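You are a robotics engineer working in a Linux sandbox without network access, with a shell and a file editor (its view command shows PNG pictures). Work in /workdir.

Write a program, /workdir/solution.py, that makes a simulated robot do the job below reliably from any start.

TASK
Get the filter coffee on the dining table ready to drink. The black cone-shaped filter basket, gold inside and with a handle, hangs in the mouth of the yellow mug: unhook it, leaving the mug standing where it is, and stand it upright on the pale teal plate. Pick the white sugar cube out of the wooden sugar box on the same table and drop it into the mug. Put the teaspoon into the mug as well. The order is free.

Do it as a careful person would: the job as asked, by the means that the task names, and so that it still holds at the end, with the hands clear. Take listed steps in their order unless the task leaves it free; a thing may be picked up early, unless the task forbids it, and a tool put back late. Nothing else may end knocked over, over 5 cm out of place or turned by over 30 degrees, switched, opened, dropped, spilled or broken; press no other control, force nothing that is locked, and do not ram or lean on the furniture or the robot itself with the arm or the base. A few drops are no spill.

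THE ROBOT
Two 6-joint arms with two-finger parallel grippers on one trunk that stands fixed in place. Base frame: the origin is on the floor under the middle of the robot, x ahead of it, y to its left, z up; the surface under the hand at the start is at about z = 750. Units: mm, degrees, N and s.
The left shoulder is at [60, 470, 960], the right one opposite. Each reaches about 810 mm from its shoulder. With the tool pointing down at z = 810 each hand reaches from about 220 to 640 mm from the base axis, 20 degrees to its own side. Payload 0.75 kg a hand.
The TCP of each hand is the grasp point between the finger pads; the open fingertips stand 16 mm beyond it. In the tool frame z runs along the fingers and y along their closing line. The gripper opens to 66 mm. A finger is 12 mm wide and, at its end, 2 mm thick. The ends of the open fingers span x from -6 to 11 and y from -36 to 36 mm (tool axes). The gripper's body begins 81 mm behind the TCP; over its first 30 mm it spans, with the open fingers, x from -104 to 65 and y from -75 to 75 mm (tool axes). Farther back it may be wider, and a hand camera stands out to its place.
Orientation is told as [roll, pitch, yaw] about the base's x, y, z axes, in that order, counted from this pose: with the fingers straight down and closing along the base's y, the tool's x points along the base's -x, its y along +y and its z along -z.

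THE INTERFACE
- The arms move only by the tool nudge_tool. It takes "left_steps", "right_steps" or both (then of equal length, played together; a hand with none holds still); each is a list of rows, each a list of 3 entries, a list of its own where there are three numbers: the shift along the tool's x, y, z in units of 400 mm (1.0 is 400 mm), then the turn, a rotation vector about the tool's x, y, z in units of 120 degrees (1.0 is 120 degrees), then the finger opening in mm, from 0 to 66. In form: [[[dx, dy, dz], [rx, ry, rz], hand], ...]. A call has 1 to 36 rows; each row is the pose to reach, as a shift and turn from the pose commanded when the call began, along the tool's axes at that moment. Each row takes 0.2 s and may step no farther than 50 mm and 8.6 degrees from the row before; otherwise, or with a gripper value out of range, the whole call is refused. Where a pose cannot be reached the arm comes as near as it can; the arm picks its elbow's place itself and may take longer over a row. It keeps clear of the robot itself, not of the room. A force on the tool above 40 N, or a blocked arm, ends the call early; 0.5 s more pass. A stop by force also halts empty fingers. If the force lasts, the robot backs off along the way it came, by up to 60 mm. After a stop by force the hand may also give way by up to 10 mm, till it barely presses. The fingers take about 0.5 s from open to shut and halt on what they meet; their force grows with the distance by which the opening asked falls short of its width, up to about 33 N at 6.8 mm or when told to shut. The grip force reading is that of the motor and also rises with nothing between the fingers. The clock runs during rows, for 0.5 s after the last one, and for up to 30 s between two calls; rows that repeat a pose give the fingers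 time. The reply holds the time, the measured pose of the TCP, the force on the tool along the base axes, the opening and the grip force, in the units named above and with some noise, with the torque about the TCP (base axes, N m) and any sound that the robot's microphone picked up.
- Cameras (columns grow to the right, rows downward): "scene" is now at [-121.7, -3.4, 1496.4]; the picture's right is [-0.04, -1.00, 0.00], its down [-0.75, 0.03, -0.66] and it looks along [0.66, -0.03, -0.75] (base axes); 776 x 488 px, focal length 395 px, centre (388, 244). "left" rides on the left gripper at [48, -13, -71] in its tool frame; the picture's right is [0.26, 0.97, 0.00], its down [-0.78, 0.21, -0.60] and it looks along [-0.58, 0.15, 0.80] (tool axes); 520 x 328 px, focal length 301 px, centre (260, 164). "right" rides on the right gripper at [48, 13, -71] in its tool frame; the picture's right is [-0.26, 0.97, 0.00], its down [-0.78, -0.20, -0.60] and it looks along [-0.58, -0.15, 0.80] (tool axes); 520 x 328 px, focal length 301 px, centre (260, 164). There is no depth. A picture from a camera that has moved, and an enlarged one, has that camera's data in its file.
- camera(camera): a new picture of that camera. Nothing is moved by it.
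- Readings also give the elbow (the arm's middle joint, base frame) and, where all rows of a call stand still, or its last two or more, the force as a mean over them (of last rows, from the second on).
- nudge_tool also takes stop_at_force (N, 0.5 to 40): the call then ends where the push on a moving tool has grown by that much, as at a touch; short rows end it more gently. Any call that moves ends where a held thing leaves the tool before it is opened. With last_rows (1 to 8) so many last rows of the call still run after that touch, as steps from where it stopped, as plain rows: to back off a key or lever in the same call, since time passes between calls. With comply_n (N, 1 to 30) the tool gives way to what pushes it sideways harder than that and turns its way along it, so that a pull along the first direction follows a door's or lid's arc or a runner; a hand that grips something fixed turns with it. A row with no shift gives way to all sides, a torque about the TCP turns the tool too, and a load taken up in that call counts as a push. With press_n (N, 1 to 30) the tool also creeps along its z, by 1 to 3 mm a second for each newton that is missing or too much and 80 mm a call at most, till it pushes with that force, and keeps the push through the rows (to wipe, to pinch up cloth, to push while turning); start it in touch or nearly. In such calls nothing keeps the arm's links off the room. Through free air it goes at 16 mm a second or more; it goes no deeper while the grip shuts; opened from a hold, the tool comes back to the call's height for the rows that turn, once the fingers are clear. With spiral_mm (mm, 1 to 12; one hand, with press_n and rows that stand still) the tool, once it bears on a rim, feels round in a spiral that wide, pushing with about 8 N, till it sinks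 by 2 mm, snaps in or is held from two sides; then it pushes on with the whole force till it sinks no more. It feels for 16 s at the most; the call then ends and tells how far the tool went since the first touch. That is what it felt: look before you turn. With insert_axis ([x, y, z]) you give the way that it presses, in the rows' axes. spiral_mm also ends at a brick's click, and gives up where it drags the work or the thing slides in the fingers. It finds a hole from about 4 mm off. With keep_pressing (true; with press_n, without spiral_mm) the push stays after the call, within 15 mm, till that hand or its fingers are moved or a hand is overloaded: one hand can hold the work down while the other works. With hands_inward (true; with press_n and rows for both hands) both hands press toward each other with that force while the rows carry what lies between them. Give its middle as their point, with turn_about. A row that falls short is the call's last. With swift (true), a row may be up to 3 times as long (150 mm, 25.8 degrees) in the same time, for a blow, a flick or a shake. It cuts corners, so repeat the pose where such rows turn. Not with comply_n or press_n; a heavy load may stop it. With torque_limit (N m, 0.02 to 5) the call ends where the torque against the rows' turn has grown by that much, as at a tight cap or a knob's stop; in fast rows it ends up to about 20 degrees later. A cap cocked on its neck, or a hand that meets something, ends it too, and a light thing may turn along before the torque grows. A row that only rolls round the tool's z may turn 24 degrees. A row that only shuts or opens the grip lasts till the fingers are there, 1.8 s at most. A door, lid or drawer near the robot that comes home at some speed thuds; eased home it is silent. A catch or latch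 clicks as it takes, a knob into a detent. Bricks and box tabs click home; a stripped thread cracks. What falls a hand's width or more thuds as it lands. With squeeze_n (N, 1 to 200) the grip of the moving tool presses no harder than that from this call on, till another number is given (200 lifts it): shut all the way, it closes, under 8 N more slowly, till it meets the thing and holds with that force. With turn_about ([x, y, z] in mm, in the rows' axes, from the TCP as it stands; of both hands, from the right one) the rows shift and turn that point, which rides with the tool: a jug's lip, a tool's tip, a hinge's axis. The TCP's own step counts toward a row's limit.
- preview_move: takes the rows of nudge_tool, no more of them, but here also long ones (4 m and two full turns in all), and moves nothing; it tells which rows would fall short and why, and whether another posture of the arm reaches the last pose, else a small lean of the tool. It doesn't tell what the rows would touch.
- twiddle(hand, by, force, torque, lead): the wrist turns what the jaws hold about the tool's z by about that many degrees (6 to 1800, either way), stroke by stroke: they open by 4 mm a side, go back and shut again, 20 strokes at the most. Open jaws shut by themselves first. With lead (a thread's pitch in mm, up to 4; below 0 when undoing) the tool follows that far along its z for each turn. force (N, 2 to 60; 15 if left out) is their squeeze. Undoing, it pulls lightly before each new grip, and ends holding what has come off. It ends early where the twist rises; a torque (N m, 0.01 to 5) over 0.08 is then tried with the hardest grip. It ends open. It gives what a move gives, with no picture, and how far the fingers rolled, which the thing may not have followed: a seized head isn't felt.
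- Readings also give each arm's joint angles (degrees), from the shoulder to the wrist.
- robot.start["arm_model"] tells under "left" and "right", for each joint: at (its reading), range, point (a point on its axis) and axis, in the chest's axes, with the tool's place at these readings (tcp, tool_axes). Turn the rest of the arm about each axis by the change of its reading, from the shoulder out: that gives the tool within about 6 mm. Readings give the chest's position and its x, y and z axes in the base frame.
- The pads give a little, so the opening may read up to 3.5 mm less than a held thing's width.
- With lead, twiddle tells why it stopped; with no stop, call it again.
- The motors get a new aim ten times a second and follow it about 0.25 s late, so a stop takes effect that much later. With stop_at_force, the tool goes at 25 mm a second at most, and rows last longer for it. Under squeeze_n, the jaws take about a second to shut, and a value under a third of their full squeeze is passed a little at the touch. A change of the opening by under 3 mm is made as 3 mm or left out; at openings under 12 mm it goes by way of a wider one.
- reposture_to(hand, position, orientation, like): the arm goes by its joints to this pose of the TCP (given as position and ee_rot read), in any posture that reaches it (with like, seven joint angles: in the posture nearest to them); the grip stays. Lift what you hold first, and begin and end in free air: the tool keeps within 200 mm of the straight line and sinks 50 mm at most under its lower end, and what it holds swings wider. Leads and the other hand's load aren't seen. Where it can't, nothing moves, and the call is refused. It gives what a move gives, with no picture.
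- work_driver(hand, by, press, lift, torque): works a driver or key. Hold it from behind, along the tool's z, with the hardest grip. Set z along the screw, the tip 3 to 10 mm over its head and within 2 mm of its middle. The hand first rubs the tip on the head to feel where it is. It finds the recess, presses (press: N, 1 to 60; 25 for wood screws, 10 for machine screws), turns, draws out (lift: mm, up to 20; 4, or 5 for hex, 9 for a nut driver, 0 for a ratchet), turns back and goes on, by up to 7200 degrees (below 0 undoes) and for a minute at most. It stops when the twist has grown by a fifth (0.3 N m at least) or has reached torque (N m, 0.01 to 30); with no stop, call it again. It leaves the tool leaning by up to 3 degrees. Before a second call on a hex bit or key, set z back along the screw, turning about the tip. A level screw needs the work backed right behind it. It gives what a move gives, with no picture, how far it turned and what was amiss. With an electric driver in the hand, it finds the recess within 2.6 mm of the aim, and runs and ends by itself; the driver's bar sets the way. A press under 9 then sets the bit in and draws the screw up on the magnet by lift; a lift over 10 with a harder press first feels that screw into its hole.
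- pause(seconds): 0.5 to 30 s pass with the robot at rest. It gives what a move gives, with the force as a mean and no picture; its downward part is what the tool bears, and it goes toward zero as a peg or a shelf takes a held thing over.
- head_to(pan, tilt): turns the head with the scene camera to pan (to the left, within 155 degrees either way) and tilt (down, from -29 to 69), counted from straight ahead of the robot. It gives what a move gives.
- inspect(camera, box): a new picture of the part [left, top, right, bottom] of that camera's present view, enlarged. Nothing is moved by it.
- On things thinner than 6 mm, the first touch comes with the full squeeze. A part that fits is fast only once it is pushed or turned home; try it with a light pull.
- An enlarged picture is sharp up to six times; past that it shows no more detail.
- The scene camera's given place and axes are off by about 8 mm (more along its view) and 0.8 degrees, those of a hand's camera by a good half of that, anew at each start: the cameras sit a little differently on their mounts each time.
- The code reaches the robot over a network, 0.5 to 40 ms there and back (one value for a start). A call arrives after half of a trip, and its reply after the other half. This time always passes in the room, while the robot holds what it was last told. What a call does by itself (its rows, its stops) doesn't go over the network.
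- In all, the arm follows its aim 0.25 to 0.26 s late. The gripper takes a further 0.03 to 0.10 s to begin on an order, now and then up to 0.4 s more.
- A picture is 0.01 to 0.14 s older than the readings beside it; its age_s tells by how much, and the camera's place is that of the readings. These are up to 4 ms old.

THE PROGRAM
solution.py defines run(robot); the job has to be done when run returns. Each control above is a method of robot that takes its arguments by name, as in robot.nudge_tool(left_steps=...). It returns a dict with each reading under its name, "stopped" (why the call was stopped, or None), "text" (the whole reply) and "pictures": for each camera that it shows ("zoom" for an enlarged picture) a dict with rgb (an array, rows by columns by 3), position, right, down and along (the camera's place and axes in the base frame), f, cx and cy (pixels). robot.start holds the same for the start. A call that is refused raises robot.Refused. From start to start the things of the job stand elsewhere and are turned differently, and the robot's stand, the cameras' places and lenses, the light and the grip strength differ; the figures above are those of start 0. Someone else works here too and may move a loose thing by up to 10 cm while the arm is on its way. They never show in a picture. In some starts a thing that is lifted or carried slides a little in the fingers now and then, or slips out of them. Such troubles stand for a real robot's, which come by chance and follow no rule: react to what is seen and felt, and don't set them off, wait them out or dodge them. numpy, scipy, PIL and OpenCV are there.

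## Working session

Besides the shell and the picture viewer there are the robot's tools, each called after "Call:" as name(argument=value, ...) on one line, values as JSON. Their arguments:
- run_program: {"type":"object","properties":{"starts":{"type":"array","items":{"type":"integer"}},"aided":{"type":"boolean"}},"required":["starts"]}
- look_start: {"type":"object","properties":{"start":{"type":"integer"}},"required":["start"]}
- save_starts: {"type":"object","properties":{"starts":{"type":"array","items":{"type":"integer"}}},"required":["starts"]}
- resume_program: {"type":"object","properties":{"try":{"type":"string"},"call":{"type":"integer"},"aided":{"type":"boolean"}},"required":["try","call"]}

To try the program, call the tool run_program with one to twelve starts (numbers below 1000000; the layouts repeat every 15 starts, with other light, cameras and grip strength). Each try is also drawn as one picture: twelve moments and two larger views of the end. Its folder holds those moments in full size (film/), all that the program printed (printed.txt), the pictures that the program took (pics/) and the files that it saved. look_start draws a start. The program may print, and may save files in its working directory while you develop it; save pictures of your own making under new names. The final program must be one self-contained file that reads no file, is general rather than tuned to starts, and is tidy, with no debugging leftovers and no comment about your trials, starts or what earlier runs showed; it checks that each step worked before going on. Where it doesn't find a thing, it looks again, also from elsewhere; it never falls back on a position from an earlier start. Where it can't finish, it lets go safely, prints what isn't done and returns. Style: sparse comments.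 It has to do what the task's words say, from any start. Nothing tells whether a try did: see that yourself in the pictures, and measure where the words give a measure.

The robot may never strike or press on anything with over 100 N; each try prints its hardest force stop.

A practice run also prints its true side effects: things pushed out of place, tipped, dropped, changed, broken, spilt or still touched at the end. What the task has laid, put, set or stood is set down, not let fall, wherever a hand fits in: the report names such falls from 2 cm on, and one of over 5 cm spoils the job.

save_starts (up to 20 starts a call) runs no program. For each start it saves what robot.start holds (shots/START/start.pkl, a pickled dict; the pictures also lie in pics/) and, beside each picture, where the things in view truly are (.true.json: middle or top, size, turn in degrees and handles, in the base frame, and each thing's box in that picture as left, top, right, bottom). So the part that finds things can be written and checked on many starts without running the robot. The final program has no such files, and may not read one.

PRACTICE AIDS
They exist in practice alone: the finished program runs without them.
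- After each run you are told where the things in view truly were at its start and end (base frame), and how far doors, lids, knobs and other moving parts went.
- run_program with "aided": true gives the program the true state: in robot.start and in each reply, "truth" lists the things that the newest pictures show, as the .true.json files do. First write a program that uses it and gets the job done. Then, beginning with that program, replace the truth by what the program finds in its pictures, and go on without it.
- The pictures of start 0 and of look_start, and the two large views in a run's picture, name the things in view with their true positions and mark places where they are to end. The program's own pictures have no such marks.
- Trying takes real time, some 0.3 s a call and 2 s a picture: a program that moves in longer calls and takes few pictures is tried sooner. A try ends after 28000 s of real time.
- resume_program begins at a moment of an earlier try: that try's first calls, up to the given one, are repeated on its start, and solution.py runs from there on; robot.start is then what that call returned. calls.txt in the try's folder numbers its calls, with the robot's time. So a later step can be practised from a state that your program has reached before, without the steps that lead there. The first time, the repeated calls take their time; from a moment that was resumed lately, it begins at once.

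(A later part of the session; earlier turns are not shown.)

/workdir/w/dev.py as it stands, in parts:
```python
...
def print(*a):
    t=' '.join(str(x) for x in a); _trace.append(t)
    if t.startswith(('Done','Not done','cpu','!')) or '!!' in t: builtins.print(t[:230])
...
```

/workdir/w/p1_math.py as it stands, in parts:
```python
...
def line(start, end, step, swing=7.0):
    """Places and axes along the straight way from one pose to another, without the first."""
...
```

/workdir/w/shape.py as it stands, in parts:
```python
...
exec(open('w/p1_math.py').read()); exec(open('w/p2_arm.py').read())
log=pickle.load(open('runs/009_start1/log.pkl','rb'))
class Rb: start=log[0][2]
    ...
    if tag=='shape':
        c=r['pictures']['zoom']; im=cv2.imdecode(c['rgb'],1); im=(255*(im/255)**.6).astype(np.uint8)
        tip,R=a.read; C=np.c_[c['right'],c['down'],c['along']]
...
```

View /workdir/w/a.png

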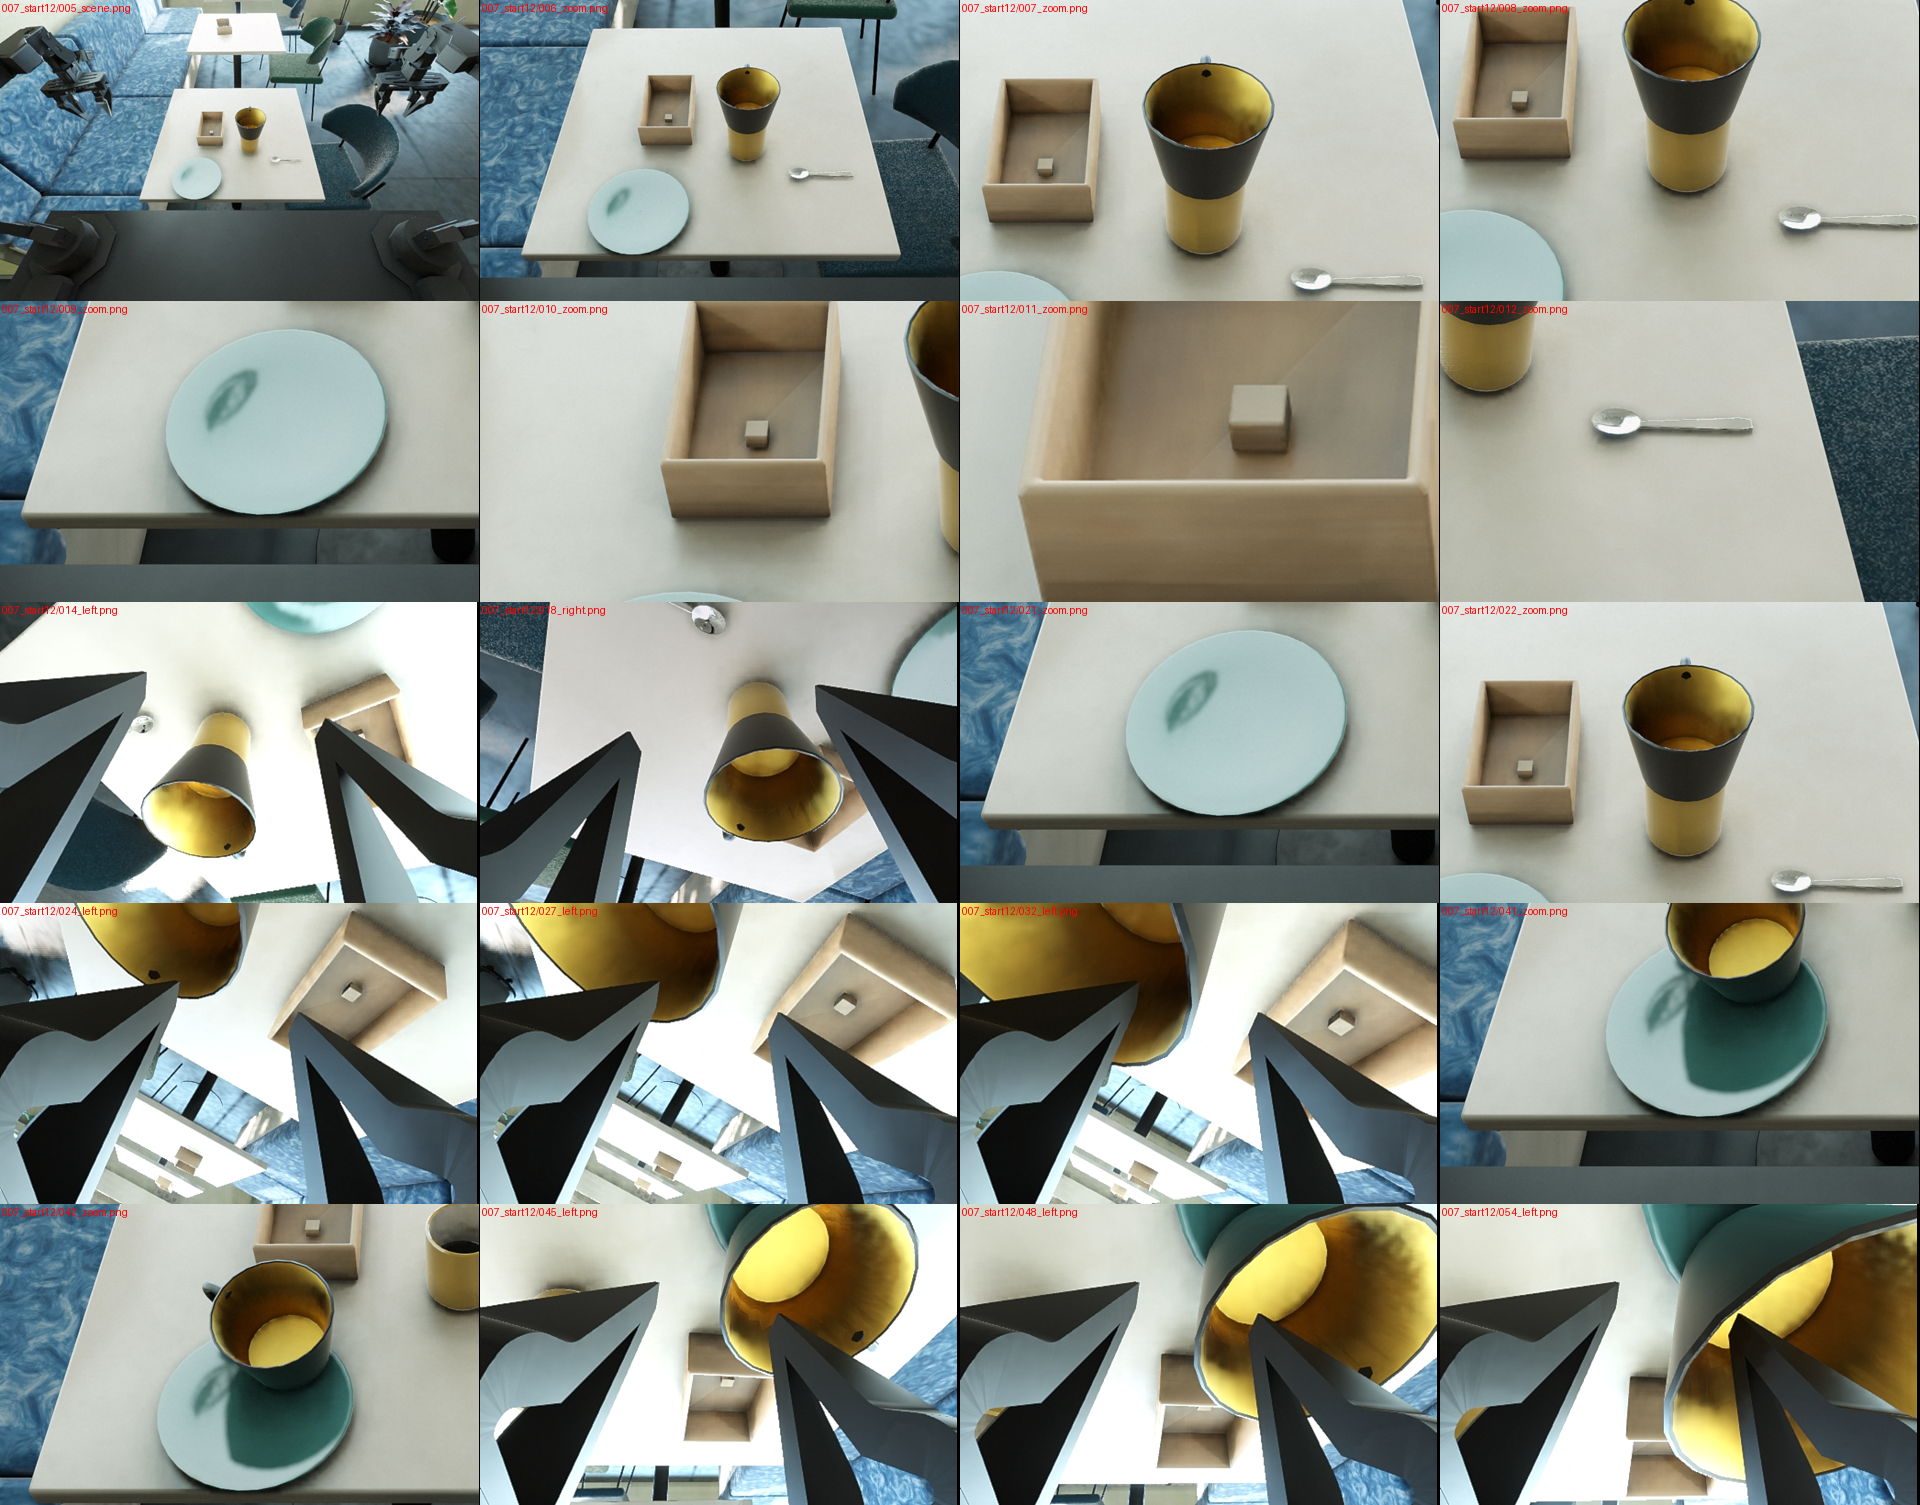

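View /workdir/w/b.png

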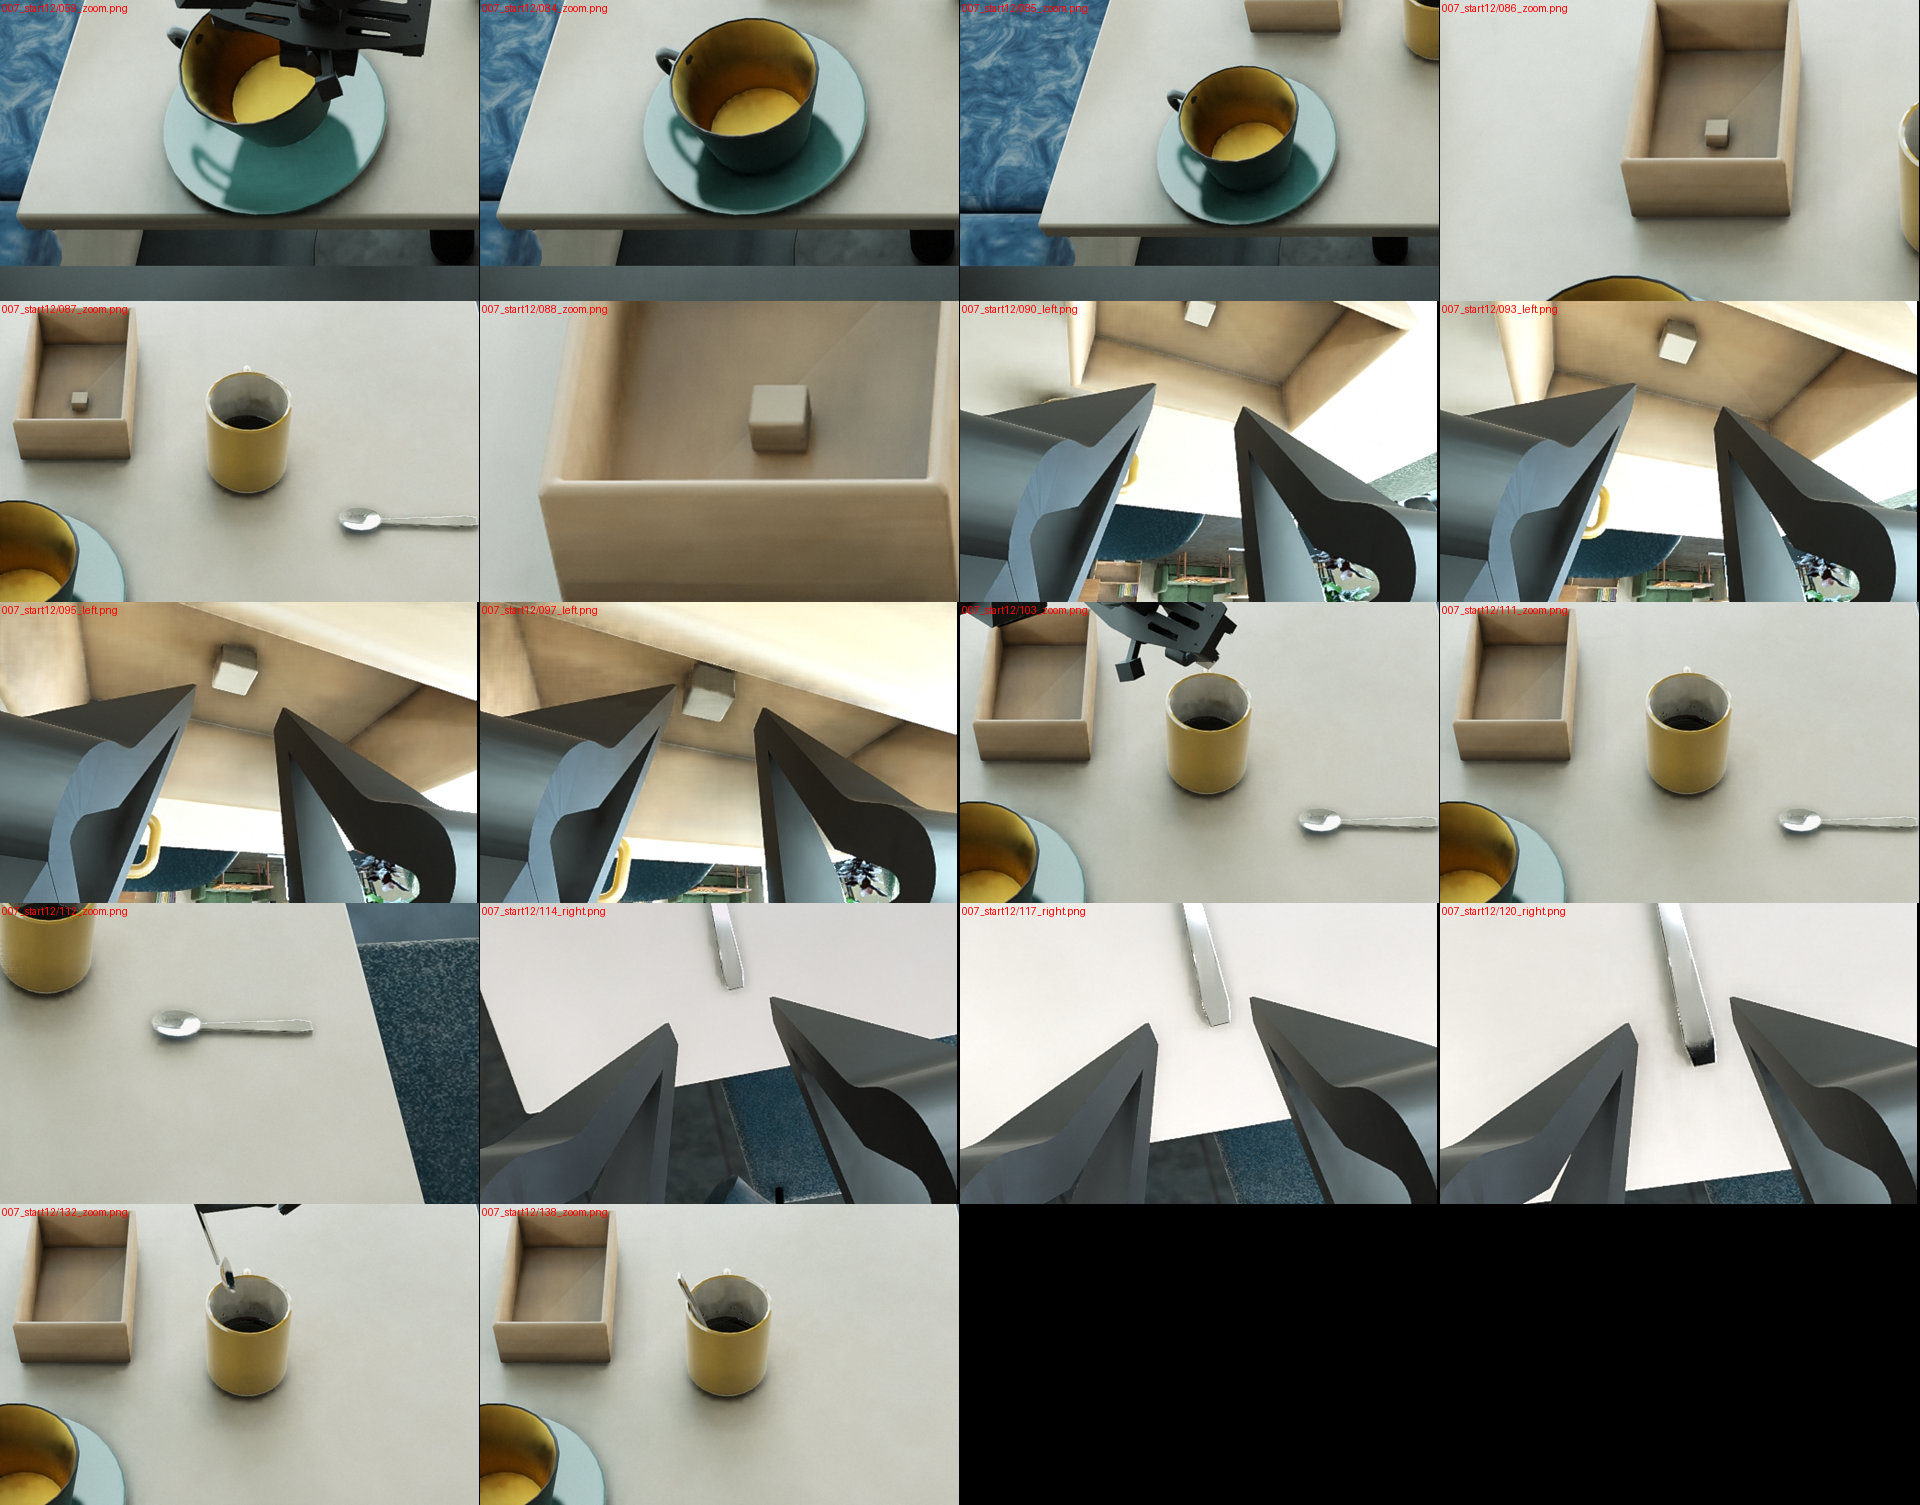

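```bash
cd /workdir; cat > w/logs.py <<'E'
import pickle,glob,cv2,numpy as np
def load(d):
    log=pickle.load(open(d+'/log.pkl','rb'))
    for n,kw,r,tag in log:
        for p in (r.get('pictures') or {}).values(): p['rgb']=cv2.imdecode(p['rgb'],1)
    return log
def sheet(ims,cols,name,w=480,labels=None):
    h=int(w*488/776); out=[]
    for k,i in enumerate(ims):
        s=min(w/i.shape[1],h/i.shape[0]); j=cv2.resize(i,None,fx=s,fy=s,interpolation=cv2.INTER_AREA if s<1 else cv2.INTER_CUBIC)[:h,:w]
        t=np.zeros((h,w,3),np.uint8); t[:j.shape[0],:j.shape[1]]=j
        if labels: cv2.putText(t,str(labels[k]),(3,14),0,.45,(255,0,0),1,cv2.LINE_AA)
        out.append(t)
    while len(out)%cols: out.append(out[0]*0)
    cv2.imwrite(name,np.vstack([np.hstack(out[i:i+cols]) for i in range(0,len(out),cols)])[...,::-1])
E
cat > w/t7.py <<'E'
import sys; sys.path.insert(0,'w')
from logs import *
S={}
for d in sorted(glob.glob('runs/00[67]_*')):
    log=load(d); seen={}
    for i,(n,kw,r,tag) in enumerate(log):
        if tag:
            seen[tag]=seen.get(tag,0)+1
            S.setdefault((tag,seen[tag]),[]).append((list(r['pictures'].values())[0]['rgb'],d[9:]+' %d'%i))
for name,keys in dict(a=[('look teaspoon',1),('find teaspoon',1)],b=[('look sugar cube',2),('table',1)]).items():
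    L=sum([S[k] for k in keys],[]); sheet([l[0] for l in L],5,'w/%s.png'%name,390,[l[1] for l in L])
print({k:v[0][0].shape for k,v in S.items()})
E
python w/t7.py
```

```text
{('table', 1): (488, 776, 3), ('find filter basket', 1): (488, 776, 3), ('find yellow mug', 1): (488, 776, 3), ('find teal plate', 1): (488, 776, 3), ('find wooden sugar box', 1): (488, 776, 3), ('find sugar cube', 1): (488, 776, 3), ('find teaspoon', 1): (488, 776, 3), ('look filter basket', 1): (328, 520, 3), ('look filter basket', 2): (328, 520, 3), ('find teal plate', 2): (488, 776, 3), ('find filter basket', 2): (488, 776, 3), ('look filter basket', 3): (328, 520, 3), ('look filter basket', 4): (328, 520, 3), ('look filter basket', 5): (328, 520, 3), ('find teal plate', 3): (488, 776, 3), ('find teal plate', 4): (488, 776, 3), ('find filter basket', 3): (488, 776, 3), ('find wooden sugar box', 2): (488, 776, 3), ('find yellow mug', 2): (488, 776, 3), ('find sugar cube', 2): (488, 776, 3), ('look sugar cube', 1): (328, 520, 3), ('look sugar cube', 2): (328, 520, 3), ('look sugar cube', 3): (328, 520, 3), ('look sugar cube', 4): (328, 520, 3), ('find yellow mug', 3): (488, 776, 3), ('find yellow mug', 4): (488, 776, 3), ('find teaspoon', 2): (488, 776, 3), ('look teaspoon', 1): (328, 520, 3), ('look teaspoon', 2): (328, 520, 3), ('look teaspoon', 3): (328, 520, 3), ('find yellow mug', 5): (488, 776, 3), ('find yellow mug', 6): (488, 776, 3), ('look filter basket', 6): (328, 520, 3), ('look filter basket', 7): (328, 520, 3), ('look filter basket', 8): (328, 520, 3), ('find teal plate', 5): (488, 776, 3), ('find filter basket', 4): (488, 776, 3), ('find teaspoon', 3): (488, 776, 3), ('look teaspoon', 4): (328, 520, 3), ('look teaspoon', 5): (328, 520, 3), ('look teaspoon', 6): (328, 520, 3), ('find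 teaspoon', 4): (488, 776, 3), ('look teaspoon', 7): (328, 520, 3), ('look teaspoon', 8): (328, 520, 3), ('look teaspoon', 9): (328, 520, 3), ('find yellow mug', 7): (488, 776, 3), ('find yellow mug', 8): (488, 776, 3), ('find wooden sugar box', 3): (488, 776, 3), ('find sugar cube', 3): (488, 776, 3), ('find wooden sugar box', 4): (488, 776, 3), ('find sugar cube', 4): (488, 776, 3), ('find wooden sugar box', 5): (488, 776, 3), ('find sugar cube', 5): (488, 776, 3), ('find teaspoon', 5): (488, 776, 3)}
```

View /workdir/w/a.png

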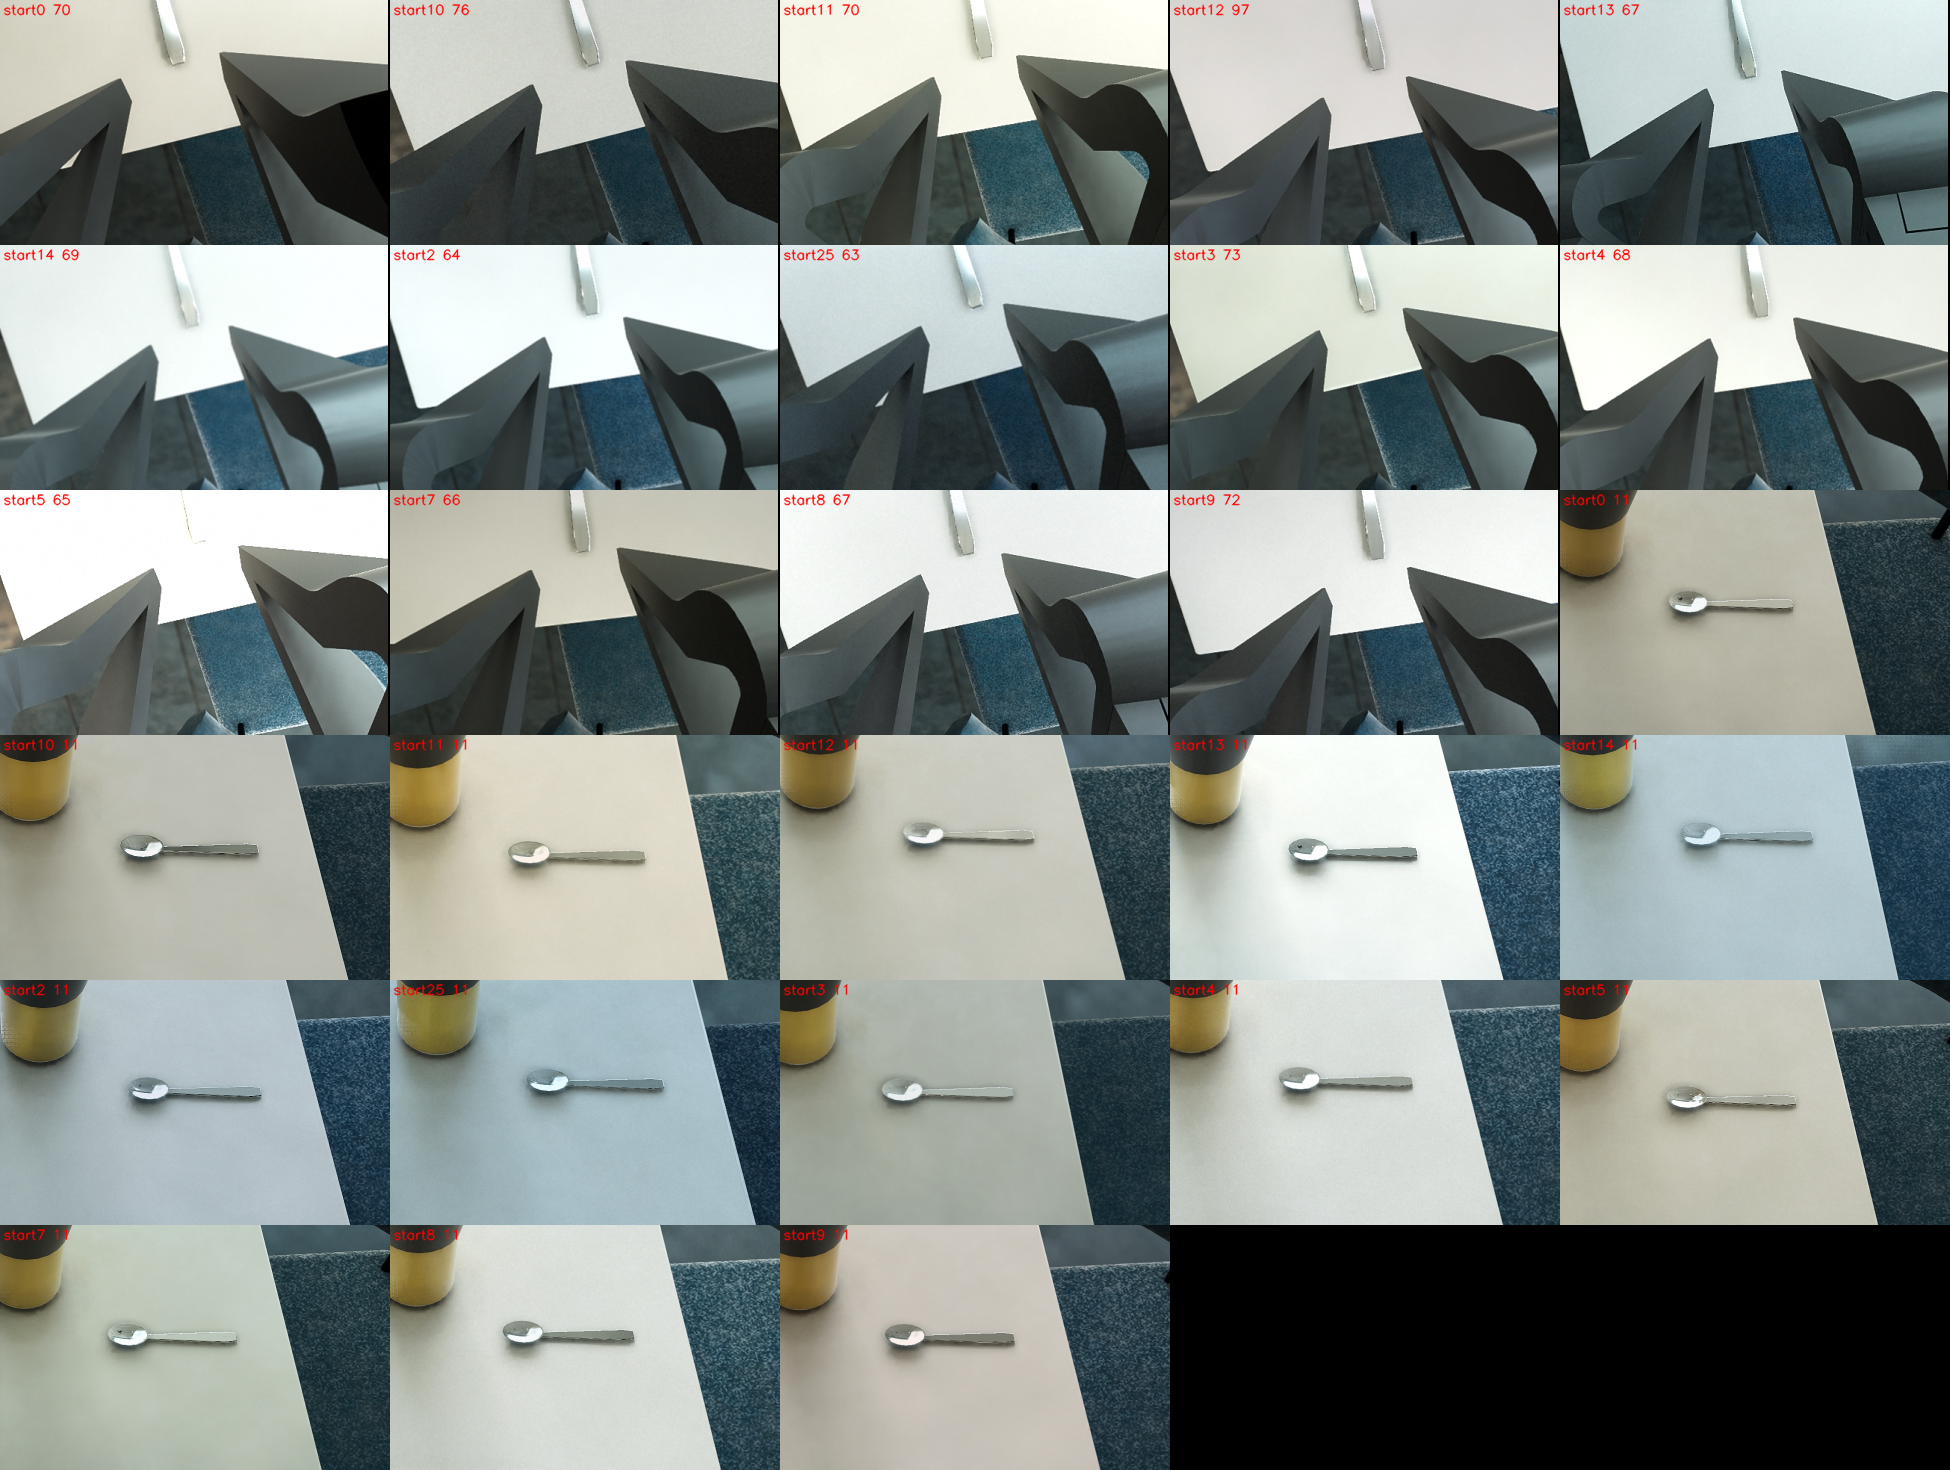

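View /workdir/w/b.png

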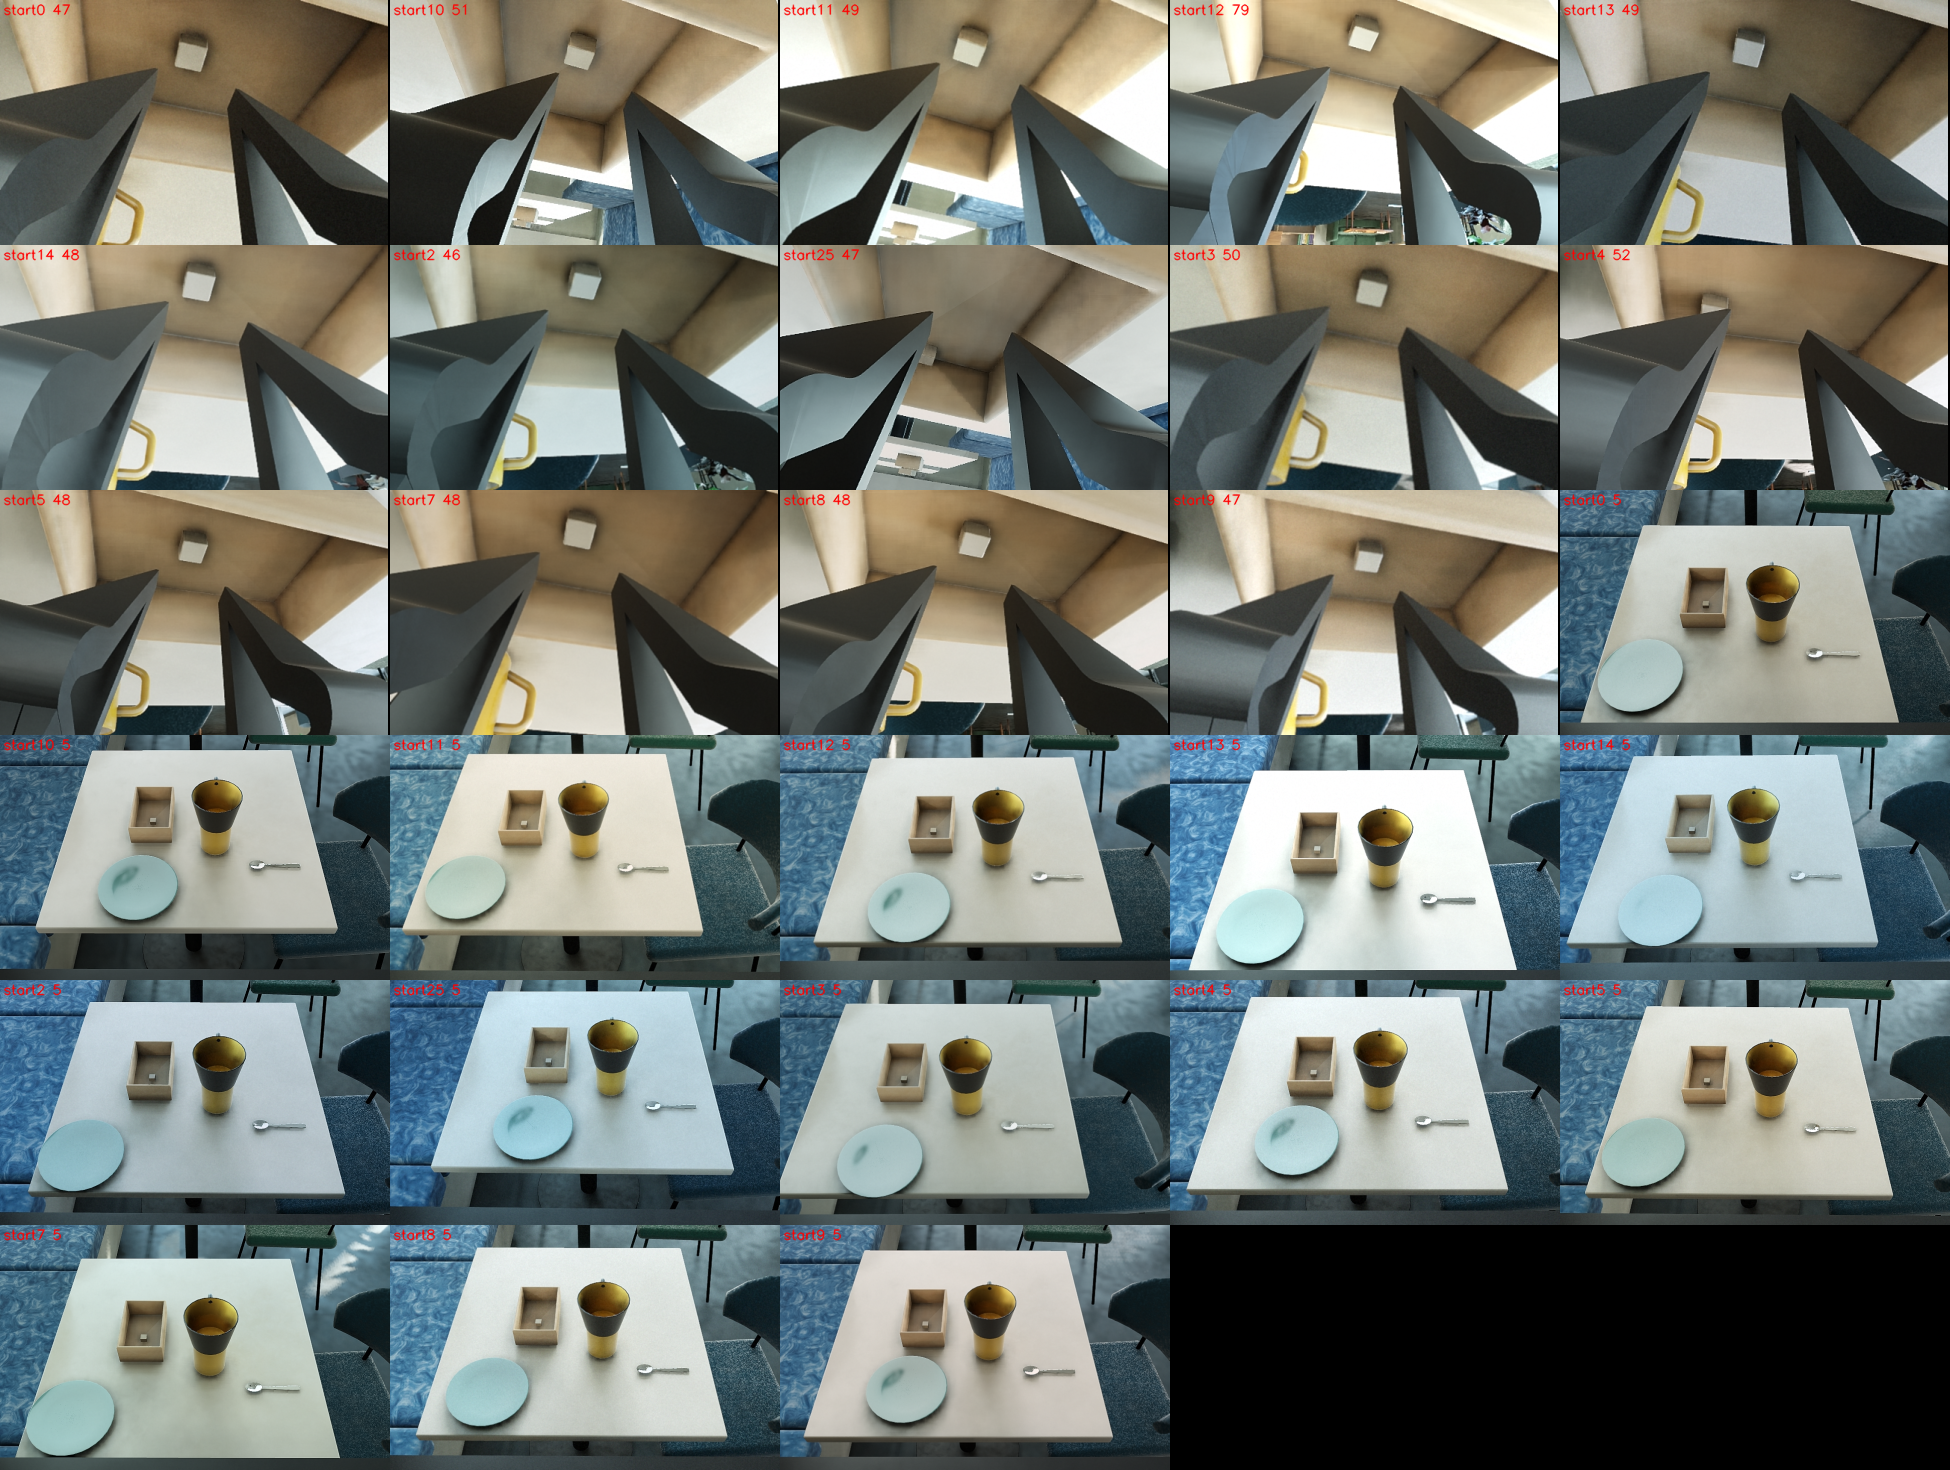

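```bash
cd /workdir; cat > w/t8.py <<'E'
import sys; sys.path.insert(0,'w')
from logs import *
out=[]
for d in ['runs/006_start10','runs/007_start13','runs/007_start8']:
    log=load(d)
    n,kw,r,tag=[l for l in log if l[3]=='find teaspoon'][0]
    p=r['pictures']['zoom']; t=[t for t in r['truth'] if t['name']=='teaspoon'][0]; print(t)
    R=np.c_[p['right'],p['down'],p['along']]; K=np.array([[p['f'],0,p['cx']-.5],[0,p['f'],p['cy']-.5],[0,0,1]]); s=1/8
    o=np.array(t['centre'])+[35,105,0]
    H=K@R.T@np.c_[[0,-s,0],[-s,0,0],o-p['position']]
    im=cv2.warpPerspective(p['rgb'],H,(1680,560),flags=cv2.WARP_INVERSE_MAP|cv2.INTER_CUBIC)
    for x in range(0,1680,80): cv2.line(im,(x,0),(x,10),(255,0,0))
    out.append(im)
cv2.imwrite('w/a.png',np.vstack(out)[...,::-1])
E
python w/t8.py
```

```text
{'name': 'teaspoon', 'centre': [490.0, -180.0, 753.0], 'size': [131.0, 24.0, 7.0], 'yaw': 90.0, 'tilt': 0, 'foot_top_z': [750.0, 757.0]}
{'name': 'teaspoon', 'centre': [390.0, -180.0, 753.0], 'size': [131.0, 24.0, 7.0], 'yaw': 90.0, 'tilt': 0, 'foot_top_z': [750.0, 757.0]}
{'name': 'teaspoon', 'centre': [440.0, -180.0, 753.0], 'size': [131.0, 24.0, 7.0], 'yaw': 90.0, 'tilt': 0, 'foot_top_z': [750.0, 757.0]}
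```

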